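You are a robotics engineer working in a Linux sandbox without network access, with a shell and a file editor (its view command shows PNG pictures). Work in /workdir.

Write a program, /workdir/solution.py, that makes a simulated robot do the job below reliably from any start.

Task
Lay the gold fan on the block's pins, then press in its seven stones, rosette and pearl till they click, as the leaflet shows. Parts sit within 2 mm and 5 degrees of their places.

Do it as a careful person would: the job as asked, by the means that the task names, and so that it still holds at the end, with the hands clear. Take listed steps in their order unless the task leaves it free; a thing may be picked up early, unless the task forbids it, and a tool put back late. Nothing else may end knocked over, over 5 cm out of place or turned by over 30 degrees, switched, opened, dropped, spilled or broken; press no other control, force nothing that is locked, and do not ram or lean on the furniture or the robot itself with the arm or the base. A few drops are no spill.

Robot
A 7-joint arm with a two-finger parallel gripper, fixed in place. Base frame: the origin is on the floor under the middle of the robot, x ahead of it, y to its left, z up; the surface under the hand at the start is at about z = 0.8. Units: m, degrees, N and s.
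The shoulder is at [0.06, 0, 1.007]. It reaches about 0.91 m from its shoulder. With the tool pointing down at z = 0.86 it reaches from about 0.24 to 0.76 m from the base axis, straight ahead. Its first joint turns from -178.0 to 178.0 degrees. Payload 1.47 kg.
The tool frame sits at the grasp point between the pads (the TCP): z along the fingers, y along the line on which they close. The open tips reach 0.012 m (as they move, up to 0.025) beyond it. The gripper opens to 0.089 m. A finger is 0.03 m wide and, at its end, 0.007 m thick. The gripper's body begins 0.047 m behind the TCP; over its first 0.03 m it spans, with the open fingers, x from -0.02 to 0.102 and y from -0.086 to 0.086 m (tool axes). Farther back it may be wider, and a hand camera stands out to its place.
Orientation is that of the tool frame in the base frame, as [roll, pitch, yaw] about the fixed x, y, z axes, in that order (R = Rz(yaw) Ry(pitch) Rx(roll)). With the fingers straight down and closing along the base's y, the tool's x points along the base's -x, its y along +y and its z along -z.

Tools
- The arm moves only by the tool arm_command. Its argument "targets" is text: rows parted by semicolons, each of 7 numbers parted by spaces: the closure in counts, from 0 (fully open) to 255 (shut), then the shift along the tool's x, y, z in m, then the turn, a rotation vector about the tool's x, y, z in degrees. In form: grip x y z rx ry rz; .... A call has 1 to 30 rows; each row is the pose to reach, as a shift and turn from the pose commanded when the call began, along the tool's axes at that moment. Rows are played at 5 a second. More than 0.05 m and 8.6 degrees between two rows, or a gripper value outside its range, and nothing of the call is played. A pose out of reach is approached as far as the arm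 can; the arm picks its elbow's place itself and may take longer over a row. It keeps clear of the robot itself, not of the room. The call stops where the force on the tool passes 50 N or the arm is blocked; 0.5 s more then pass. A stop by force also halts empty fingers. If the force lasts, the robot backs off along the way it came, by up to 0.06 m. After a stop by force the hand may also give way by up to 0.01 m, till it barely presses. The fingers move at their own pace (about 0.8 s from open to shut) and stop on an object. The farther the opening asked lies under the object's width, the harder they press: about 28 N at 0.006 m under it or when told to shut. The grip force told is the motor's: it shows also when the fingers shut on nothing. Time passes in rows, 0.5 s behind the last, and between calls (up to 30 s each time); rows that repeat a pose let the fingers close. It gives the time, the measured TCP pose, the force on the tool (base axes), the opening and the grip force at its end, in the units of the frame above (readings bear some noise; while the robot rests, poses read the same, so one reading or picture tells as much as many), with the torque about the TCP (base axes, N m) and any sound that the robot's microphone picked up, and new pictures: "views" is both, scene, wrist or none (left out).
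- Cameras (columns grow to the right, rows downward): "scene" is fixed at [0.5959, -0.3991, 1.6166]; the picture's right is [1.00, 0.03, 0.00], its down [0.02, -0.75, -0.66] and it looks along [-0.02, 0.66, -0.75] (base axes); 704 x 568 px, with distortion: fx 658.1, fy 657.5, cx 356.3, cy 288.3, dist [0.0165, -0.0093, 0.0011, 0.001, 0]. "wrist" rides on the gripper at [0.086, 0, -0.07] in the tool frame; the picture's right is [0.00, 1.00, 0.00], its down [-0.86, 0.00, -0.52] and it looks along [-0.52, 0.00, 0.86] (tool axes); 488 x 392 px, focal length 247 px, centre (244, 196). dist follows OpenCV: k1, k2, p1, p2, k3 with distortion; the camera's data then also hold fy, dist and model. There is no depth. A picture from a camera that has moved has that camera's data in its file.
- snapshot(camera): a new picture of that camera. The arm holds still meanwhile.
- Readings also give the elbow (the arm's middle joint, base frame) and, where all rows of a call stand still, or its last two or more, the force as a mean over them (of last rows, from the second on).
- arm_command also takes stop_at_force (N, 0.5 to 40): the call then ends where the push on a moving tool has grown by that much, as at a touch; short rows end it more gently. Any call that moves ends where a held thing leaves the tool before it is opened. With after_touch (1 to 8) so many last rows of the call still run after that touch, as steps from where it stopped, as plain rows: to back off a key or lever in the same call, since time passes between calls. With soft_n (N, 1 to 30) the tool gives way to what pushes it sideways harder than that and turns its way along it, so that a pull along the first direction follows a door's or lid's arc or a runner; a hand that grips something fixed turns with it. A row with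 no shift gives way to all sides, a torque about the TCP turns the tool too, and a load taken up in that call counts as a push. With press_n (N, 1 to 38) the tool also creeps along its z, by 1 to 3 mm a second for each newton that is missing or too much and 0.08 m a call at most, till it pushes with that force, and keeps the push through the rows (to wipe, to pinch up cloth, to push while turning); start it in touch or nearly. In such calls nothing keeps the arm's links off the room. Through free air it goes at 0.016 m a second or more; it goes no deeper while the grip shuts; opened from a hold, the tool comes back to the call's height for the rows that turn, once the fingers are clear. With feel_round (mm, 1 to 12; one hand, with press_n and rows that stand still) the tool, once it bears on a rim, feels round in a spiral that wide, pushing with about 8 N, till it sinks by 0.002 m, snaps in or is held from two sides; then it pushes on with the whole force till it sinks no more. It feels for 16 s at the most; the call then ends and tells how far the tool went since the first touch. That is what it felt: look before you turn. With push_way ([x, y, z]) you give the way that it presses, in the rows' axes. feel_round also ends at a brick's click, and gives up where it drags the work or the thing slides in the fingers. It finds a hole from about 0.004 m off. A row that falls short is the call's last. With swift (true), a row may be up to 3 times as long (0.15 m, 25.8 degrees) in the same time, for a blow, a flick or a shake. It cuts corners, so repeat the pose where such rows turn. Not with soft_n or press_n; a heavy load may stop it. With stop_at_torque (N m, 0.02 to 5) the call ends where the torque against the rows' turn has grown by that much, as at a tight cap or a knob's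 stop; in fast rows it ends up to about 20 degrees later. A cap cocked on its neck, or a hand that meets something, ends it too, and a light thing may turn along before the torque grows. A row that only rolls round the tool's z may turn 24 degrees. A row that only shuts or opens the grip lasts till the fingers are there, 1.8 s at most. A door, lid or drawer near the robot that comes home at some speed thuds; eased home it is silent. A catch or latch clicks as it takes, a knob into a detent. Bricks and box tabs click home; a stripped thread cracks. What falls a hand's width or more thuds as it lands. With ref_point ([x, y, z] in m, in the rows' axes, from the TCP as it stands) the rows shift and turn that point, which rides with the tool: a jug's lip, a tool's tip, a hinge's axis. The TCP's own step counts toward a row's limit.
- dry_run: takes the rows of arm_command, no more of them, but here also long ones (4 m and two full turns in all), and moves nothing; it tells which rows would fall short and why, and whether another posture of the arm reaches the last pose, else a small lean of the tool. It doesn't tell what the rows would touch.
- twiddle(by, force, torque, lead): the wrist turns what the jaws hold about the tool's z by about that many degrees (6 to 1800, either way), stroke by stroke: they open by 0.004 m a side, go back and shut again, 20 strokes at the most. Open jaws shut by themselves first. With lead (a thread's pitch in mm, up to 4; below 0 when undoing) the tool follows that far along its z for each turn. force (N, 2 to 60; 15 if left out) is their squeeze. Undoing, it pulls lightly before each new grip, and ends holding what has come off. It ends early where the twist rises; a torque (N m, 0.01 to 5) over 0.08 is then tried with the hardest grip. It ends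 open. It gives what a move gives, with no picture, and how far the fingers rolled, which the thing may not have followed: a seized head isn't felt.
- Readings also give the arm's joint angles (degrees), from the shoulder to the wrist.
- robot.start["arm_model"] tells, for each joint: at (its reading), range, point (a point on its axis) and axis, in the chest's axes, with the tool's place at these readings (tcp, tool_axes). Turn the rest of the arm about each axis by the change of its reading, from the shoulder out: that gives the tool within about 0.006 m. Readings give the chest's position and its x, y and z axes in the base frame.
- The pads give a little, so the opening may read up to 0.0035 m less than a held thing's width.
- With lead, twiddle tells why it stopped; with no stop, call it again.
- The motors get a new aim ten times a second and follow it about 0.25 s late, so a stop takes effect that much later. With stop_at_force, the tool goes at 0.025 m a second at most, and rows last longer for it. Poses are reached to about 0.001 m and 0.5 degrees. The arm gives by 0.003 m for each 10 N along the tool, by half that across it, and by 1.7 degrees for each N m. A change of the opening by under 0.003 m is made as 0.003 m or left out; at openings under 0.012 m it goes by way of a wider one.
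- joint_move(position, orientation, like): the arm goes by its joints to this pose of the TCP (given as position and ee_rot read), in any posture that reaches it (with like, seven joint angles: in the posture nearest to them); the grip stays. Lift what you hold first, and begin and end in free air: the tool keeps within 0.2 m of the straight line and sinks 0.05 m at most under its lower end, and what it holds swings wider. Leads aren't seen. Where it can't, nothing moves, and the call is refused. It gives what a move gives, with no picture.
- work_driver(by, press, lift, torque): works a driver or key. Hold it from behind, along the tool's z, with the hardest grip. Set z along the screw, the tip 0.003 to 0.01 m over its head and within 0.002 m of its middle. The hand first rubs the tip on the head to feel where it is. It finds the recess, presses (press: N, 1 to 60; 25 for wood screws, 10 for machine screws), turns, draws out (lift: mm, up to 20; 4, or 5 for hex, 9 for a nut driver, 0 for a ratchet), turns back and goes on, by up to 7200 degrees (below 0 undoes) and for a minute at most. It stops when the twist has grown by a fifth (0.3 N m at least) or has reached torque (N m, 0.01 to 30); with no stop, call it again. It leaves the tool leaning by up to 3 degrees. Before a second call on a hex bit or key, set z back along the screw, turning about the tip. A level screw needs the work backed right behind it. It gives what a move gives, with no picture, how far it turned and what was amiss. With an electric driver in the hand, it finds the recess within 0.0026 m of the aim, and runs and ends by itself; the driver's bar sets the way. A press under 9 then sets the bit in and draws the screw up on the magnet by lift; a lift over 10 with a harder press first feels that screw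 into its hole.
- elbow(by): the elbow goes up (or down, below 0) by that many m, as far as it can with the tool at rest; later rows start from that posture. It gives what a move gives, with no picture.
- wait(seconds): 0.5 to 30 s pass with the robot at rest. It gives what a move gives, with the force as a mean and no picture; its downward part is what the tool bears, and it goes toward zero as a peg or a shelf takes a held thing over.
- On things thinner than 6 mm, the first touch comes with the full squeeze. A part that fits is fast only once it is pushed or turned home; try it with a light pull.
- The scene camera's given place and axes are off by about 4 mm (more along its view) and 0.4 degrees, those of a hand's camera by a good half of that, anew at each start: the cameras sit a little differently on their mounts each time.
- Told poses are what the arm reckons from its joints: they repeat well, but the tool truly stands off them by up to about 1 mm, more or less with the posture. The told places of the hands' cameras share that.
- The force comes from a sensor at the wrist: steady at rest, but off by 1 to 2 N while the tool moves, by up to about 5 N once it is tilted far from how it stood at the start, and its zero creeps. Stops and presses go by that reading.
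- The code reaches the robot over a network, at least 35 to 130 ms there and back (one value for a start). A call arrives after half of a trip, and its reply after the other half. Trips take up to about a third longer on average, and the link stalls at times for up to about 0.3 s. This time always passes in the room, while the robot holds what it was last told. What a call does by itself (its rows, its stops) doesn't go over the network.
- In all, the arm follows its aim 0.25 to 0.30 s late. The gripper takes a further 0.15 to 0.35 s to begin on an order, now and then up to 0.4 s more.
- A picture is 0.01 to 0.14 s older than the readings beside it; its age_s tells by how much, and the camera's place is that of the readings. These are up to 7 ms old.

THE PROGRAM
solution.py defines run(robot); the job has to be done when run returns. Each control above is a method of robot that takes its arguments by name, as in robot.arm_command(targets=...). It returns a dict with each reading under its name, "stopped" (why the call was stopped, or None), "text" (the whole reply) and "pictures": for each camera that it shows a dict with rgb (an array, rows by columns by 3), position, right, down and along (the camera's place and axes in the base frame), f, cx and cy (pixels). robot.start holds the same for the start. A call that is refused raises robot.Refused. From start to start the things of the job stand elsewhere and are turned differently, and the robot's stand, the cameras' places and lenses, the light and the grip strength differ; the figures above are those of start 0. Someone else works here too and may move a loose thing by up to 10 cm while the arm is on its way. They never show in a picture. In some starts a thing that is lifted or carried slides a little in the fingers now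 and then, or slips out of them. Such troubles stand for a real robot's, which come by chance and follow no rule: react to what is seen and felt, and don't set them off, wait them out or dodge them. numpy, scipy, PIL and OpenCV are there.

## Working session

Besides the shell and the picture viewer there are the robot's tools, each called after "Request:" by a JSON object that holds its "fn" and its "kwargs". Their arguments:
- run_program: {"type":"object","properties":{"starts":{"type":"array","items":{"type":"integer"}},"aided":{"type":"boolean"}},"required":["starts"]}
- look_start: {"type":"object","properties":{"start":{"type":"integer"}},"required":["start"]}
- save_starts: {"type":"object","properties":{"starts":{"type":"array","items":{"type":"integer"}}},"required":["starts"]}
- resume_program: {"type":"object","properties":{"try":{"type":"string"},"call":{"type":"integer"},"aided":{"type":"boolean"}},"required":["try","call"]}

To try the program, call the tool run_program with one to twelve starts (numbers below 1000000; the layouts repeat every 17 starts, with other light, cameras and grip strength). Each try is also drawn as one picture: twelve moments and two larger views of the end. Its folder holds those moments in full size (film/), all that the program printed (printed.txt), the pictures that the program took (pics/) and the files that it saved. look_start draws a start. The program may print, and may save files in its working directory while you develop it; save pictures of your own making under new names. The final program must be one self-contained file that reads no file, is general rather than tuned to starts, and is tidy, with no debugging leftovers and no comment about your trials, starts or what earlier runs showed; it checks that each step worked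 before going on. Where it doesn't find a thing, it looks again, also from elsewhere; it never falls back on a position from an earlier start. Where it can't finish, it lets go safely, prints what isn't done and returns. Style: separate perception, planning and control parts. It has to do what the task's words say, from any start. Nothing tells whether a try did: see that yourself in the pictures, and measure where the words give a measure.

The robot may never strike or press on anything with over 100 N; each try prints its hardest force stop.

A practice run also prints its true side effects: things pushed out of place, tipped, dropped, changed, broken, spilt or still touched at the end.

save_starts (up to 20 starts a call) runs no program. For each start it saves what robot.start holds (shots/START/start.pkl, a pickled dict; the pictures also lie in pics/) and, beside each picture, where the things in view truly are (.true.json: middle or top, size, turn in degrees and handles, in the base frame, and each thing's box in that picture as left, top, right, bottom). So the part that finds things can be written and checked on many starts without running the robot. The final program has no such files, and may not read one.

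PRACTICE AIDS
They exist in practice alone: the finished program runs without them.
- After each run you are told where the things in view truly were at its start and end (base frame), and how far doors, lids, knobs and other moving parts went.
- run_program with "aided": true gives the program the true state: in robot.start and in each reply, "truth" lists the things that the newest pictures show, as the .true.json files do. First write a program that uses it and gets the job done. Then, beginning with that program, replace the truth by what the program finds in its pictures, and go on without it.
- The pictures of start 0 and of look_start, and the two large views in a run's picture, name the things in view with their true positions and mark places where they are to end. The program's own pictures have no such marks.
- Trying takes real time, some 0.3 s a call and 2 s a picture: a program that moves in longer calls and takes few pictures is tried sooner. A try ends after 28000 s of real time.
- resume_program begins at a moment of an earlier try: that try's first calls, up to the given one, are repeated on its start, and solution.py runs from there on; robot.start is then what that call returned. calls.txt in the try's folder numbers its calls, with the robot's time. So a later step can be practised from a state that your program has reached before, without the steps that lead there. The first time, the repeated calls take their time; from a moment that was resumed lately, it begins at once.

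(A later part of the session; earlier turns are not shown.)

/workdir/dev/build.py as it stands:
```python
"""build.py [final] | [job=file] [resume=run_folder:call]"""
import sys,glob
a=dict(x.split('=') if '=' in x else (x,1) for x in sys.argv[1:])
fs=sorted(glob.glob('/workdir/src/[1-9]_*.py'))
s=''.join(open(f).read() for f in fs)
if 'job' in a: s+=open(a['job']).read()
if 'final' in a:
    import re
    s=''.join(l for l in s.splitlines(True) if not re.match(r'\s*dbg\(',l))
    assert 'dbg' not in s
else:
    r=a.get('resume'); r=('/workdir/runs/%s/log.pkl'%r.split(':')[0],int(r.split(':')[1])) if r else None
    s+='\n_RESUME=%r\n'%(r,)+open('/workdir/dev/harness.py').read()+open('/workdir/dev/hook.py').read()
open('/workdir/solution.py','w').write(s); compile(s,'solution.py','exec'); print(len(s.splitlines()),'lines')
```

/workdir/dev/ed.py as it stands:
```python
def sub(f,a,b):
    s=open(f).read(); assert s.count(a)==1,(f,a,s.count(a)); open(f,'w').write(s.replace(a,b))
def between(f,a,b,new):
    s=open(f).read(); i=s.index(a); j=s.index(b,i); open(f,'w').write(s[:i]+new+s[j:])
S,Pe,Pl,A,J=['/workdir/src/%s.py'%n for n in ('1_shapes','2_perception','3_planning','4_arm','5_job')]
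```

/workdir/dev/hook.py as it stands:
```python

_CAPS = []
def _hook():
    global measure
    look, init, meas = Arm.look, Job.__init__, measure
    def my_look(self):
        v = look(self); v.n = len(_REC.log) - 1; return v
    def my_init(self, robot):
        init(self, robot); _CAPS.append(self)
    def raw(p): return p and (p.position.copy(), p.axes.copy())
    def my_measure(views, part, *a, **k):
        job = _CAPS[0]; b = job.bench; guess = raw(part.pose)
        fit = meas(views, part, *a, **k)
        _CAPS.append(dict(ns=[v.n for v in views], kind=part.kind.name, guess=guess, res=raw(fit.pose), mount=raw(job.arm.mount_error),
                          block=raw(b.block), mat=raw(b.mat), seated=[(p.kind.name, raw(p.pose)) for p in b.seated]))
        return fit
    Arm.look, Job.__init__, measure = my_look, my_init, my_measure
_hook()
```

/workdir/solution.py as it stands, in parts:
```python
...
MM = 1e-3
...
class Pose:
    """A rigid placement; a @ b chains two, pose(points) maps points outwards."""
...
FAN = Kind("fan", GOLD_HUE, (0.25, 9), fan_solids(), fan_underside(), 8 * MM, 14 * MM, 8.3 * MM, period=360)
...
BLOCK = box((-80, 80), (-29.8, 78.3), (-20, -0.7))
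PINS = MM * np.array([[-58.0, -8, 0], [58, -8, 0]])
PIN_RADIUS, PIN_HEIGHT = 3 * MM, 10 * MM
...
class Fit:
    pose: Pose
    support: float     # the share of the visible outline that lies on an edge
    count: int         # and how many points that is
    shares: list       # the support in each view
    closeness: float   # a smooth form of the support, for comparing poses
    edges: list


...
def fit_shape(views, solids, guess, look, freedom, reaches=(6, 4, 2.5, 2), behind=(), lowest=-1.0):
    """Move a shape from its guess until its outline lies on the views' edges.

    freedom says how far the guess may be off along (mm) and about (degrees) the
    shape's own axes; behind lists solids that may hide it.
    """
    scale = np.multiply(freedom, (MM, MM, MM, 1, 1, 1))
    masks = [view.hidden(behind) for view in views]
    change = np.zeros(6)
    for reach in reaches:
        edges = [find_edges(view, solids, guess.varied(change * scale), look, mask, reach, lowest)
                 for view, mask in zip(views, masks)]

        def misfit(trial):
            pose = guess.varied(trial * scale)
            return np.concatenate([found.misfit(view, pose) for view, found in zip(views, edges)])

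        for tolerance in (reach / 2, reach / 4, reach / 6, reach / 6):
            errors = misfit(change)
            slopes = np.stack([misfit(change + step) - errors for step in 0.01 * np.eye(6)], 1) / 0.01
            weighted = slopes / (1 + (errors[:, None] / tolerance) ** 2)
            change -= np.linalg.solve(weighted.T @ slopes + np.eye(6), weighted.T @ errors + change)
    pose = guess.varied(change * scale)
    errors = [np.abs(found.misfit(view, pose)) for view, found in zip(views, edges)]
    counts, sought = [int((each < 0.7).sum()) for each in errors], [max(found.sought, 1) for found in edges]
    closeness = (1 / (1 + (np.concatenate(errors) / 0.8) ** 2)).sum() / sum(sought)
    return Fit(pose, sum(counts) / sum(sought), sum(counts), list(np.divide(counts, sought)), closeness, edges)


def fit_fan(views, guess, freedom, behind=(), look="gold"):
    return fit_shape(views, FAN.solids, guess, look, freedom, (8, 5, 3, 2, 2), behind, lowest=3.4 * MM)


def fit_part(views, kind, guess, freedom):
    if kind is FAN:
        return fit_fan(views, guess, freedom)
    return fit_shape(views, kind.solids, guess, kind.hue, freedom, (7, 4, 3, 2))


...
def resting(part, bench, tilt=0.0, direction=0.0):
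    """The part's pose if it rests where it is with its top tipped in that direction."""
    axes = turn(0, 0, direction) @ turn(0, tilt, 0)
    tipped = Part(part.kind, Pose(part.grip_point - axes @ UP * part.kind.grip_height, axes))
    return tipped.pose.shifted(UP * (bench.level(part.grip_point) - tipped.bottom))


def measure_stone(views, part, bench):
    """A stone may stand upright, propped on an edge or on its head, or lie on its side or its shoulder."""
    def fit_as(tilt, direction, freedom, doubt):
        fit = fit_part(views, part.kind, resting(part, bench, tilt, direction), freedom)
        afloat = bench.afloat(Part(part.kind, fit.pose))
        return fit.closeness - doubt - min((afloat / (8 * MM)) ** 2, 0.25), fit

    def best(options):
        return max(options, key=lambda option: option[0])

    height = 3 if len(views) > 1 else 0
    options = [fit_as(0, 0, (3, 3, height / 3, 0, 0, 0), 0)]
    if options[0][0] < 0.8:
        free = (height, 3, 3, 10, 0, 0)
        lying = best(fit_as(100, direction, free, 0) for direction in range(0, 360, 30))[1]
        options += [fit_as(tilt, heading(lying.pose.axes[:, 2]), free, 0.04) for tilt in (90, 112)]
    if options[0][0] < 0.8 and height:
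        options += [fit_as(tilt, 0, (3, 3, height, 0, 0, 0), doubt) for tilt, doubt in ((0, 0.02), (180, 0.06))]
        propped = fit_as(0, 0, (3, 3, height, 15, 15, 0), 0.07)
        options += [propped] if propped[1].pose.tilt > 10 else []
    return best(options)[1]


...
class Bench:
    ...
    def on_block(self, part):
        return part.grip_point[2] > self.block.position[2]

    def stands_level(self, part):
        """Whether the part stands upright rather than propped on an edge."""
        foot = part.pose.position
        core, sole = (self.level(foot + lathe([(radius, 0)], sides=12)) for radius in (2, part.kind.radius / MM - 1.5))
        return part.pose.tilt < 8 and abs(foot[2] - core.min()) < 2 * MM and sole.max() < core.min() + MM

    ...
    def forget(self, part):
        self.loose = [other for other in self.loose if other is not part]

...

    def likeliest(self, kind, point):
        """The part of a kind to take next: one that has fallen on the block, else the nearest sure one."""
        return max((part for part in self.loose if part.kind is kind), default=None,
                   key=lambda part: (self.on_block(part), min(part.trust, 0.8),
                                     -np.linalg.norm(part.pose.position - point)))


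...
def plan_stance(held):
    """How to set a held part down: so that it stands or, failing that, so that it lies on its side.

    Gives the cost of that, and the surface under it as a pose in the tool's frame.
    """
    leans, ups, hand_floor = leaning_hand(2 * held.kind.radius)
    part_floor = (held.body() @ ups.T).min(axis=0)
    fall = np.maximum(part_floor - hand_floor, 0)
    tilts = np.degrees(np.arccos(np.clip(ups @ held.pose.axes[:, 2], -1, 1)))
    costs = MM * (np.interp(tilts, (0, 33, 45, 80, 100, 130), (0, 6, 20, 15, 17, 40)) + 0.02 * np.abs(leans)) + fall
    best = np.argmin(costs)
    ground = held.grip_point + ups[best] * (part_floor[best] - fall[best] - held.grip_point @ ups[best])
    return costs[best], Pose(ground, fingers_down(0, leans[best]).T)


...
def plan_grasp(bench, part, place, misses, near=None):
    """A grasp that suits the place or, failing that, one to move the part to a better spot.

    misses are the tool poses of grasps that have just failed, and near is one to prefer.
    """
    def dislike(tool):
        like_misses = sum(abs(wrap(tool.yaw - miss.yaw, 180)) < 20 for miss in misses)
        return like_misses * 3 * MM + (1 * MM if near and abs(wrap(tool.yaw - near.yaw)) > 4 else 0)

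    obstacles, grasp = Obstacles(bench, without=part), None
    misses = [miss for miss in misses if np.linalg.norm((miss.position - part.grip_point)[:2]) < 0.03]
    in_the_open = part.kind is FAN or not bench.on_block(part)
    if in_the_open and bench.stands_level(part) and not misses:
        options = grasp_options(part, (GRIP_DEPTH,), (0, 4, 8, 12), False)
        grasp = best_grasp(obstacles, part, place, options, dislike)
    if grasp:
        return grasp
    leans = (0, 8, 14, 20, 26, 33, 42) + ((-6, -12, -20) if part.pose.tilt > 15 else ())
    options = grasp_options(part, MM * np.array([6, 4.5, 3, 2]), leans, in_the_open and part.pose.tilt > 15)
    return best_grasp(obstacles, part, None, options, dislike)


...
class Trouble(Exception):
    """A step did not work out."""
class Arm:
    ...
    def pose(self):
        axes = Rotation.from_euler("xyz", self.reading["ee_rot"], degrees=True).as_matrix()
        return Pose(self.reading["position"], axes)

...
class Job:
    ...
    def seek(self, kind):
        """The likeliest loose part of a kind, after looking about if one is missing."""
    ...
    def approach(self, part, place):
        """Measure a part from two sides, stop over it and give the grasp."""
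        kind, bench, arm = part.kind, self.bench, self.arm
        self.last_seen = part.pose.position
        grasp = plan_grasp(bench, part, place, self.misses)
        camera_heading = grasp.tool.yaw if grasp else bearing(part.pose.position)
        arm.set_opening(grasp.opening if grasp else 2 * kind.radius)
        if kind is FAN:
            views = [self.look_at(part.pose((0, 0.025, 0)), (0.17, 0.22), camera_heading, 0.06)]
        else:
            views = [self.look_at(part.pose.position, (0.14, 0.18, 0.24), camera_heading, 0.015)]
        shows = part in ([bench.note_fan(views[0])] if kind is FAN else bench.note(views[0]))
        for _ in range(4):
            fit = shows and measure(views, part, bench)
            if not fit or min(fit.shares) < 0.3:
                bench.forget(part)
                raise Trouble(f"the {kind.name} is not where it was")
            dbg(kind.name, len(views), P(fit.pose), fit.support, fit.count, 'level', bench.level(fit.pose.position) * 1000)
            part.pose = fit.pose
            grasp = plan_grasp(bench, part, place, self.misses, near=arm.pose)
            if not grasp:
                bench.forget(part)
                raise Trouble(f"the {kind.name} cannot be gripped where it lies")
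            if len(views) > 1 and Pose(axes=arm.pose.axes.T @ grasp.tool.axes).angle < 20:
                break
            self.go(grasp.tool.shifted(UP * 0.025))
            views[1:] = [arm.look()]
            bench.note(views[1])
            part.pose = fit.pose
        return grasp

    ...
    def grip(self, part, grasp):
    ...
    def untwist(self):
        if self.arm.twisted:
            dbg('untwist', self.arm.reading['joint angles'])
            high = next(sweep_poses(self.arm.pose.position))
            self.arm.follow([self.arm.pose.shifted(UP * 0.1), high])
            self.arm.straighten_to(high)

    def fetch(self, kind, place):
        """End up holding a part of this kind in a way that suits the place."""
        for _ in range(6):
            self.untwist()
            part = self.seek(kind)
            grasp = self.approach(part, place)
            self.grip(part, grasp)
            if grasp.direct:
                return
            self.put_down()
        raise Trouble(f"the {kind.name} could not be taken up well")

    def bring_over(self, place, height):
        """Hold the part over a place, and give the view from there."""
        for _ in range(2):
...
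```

View /workdir/z.png

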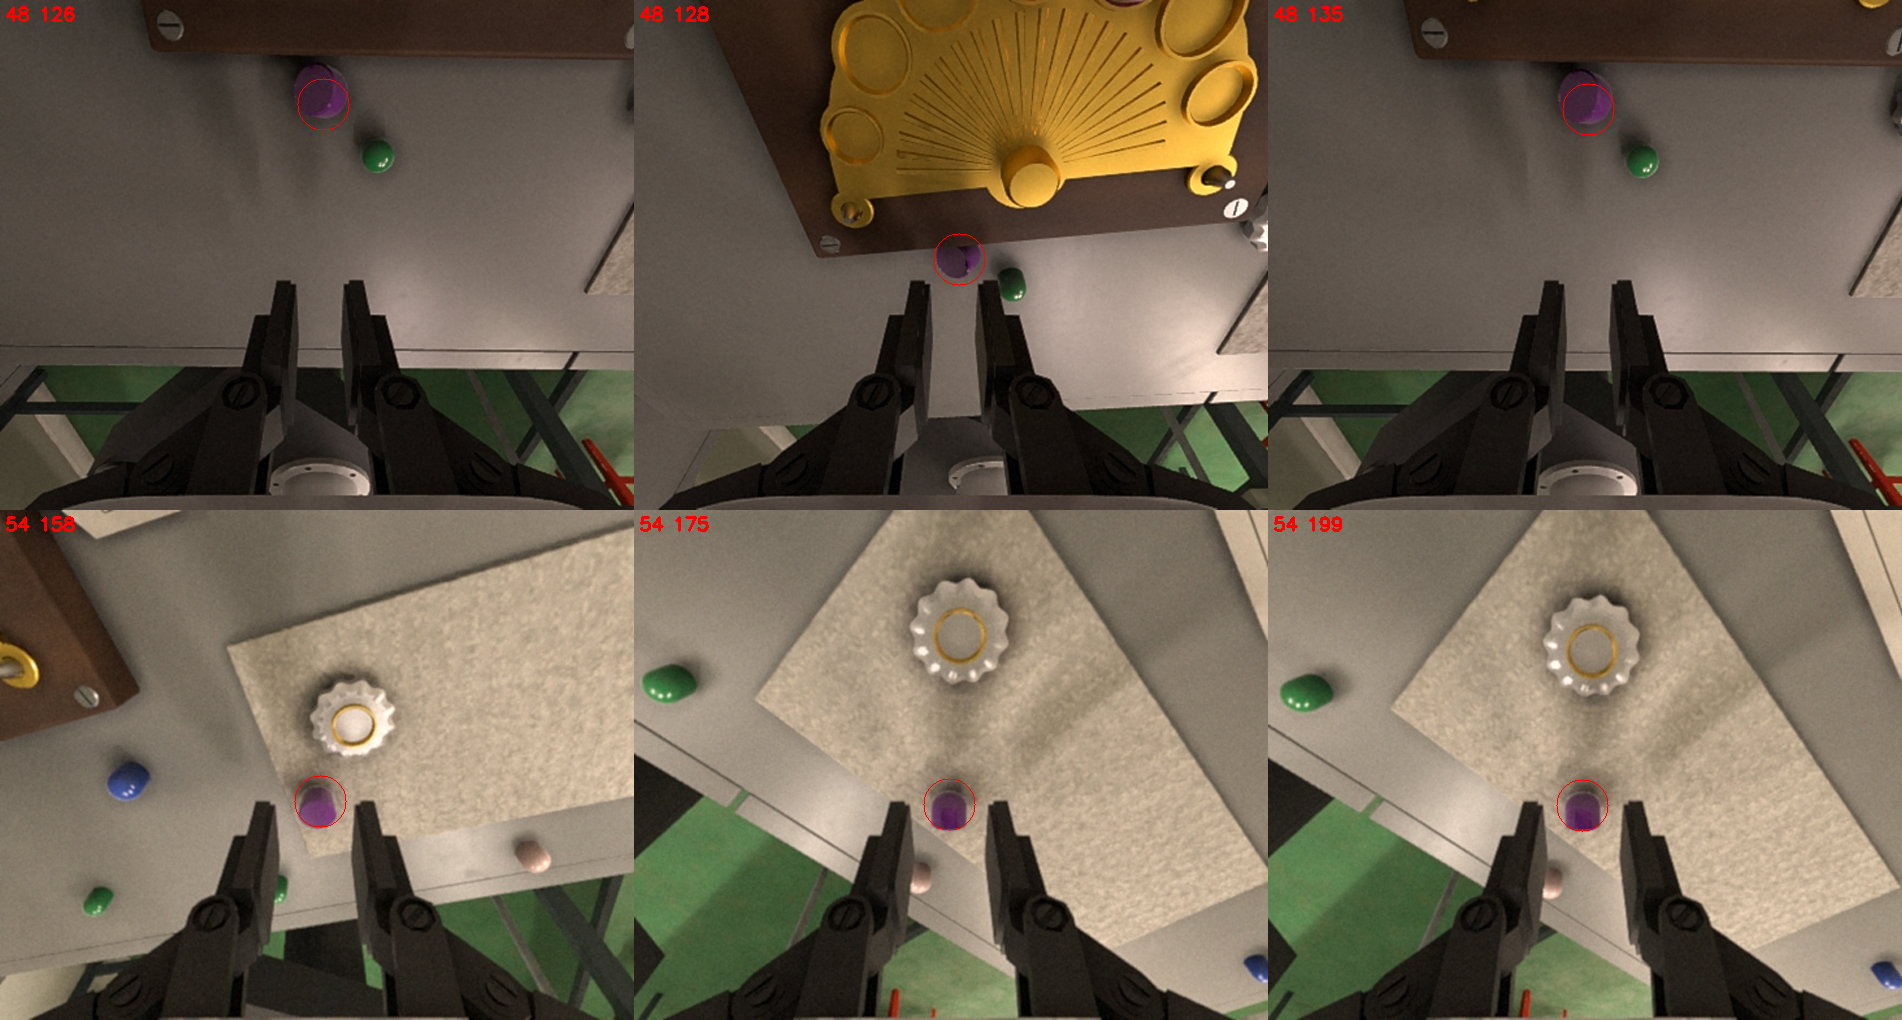

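```bash
cd /workdir; cp -r src dev/src_v4; cat > /tmp/e.py <<'E'
exec(open('/workdir/dev/ed.py').read())
sub(Pl,"np.interp(tilts, (0, 33, 45, 80, 100, 130), (0, 6, 20, 15, 17, 40))","np.interp(tilts, (0, 33, 45, 80, 89, 100, 130), (0, 6, 20, 20, 15, 18, 40))")
sub(Pl,"    if in_the_open and bench.stands_level(part) and not misses:","    if place and in_the_open and bench.stands_level(part) and not misses:")
sub(Pe,'''def fit_part(views, kind, guess, freedom):
    if kind is FAN:
        return fit_fan(views, guess, freedom)
    return fit_shape(views, kind.solids, guess, kind.hue, freedom, (7, 4, 3, 2))
''','''def fit_part(views, kind, guess, freedom, behind=()):
    return fit_shape(views, kind.solids, guess, kind.hue, freedom, (7, 4, 3, 2), behind)
''')
sub(Pe,'''        fit = fit_part(views, part.kind, resting(part, bench, tilt, direction), freedom)
''','''        fit = fit_part(views, part.kind, resting(part, bench, tilt, direction), freedom, behind)
''')
sub(Pe,'''    height = 3 if len(views) > 1 else 0
''','''    behind = [] if bench.on_block(part) else [bench.block(BLOCK_TOP)]
    height = 3 if len(views) > 1 else 0
''')
sub(S,"PINS = MM","BLOCK_TOP = BLOCK[1::2]\nPINS = MM")
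sub(Pe,'''    shares: list       # the support in each view
''','''    shares: list       # the support in each view that the shape is not hidden from
''')
sub(Pe,'''    return Fit(pose, sum(counts) / sum(sought), sum(counts), list(np.divide(counts, sought)), closeness, edges)
''','''    shares = [count / total for count, total in zip(counts, sought) if total > 8]
    return Fit(pose, sum(counts) / sum(sought), sum(counts), shares, closeness, edges)
''')
sub(Pe,'''    def likeliest(self''','''    def neighbour(self, part):
        """The nearest other loose part, if it is close enough to be in the fingers' way."""
        def distance(other):
            return np.linalg.norm(other.grip_point - part.grip_point) - other.kind.radius

        return min((other for other in self.loose if other is not part and distance(other) < 0.04),
                   key=distance, default=None)

    def likeliest(self''')
sub(J,"min(fit.shares) < 0.3:","min(fit.shares, default=0) < 0.3:")
sub(J,'''        """Measure a part from two sides, stop over it and give the grasp."""''','''        """Measure a part from two sides, stop over it and give the grasp, or None if there is none."""''')
sub(J,'''            if not grasp:
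                bench.forget(part)
                raise Trouble(f"the {kind.name} cannot be gripped where it lies")
            if len(views) > 1 and Pose(axes=arm.pose.axes.T @ grasp.tool.axes).angle < 20:
''','''            if not grasp or len(views) > 1 and Pose(axes=arm.pose.axes.T @ grasp.tool.axes).angle < 20:
''')
sub(J,'''        for _ in range(6):
            self.untwist()
            part = self.seek(kind)
            grasp = self.approach(part, place)
            self.grip(part, grasp)
''','''        for _ in range(6):
            self.untwist()
            wanted = part = self.seek(kind)
            grasp = self.approach(part, place)
            if not grasp:
                part = self.bench.neighbour(wanted)
                grasp = part and self.approach(part, None)
            if not grasp:
                self.bench.forget(wanted)
                raise Trouble(f"the {kind.name} cannot be gripped where it lies")
            self.grip(part, grasp)
''')
sub(J,'''        """End up holding a part of this kind in a way that suits the place."""''','''        """End up holding a part of this kind in a way that suits the place.

        It may first have to be stood up or moved to an open spot, or have a neighbour moved out of the way.
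        """''')
E
python3 /tmp/e.py; python3 dev/build.py job=dev/job7.py resume=029_start48:119; grep -n "victims = " solution.py; cat dev/t10.py | head -30
```

```text
1912 lines
1814:    victims = set(rnd.sample(range(10), 4)); state = dict(step=-1)
exec(open('/workdir/dev/caps.py').read())
D=[d for d in (olddrops() if 'old' in sys.argv else [])+getcaps(sys.argv[1])]
n=0;E=[]
for d in D:
    k,t,vs,b=d['kind'],d['t'],d['views'],d['bench']
    b.loose=[]
    if k is FAN: p=b.note_fan(vs[0]); seen=[p] if p else []
    else: seen=[p for p in b.note(vs[0]) if p.kind is k and np.linalg.norm((p.pose.position-t['centre'])[:2])<.012]
    s='%s %s %-12s tilt %3d z %.0f'%(d['run'],d['ns'],k.name,t['tilt'],t['centre'][2]*1000)
    if not seen: print(s,'NOT SPOTTED'); continue
    p=seen[0]
    for v in (vs[:1],vs):
        f=measure(v,p,b); p.pose=f.pose
        c=f.pose((0,.0245,.007)) if k is FAN else f.pose(UP*k.height/2)
        s+=' | tilt %3.0f err %s sh %s'%(f.pose.tilt,((c-t['centre'])*1000).round(1),np.round(f.shares,2))
    bad=abs(f.pose.tilt-t['tilt'])>10 or np.linalg.norm(c-t['centre'])>.003
    n+=1
    if bad or t['tilt']>0 or t['centre'][2]>.815: print(s,b.stands_level(p),'BAD'*bool(bad),flush=True)
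print(n)
```

```bash
cd /workdir && ls && wc -l src/*.py && cat dev/build.py
```

```text
dev
m0.png
m1.png
m2.png
pics
runs
shots
solution.py
src
start0
z.png
z2.png
  226 src/1_shapes.py
  714 src/2_perception.py
  414 src/3_planning.py
   93 src/4_arm.py
  361 src/5_job.py
 1808 total
"""build.py [final] | [job=file] [resume=run_folder:call]"""
import sys,glob
a=dict(x.split('=') if '=' in x else (x,1) for x in sys.argv[1:])
fs=sorted(glob.glob('/workdir/src/[1-9]_*.py'))
s=''.join(open(f).read() for f in fs)
if 'job' in a: s+=open(a['job']).read()
if 'final' in a:
    import re
    s=''.join(l for l in s.splitlines(True) if not re.match(r'\s*dbg\(',l))
    assert 'dbg' not in s
else:
    r=a.get('resume'); r=('/workdir/runs/%s/log.pkl'%r.split(':')[0],int(r.split(':')[1])) if r else None
    s+='\n_RESUME=%r\n'%(r,)+open('/workdir/dev/harness.py').read()+open('/workdir/dev/hook.py').read()
open('/workdir/solution.py','w').write(s); compile(s,'solution.py','exec'); print(len(s.splitlines()),'lines')
```

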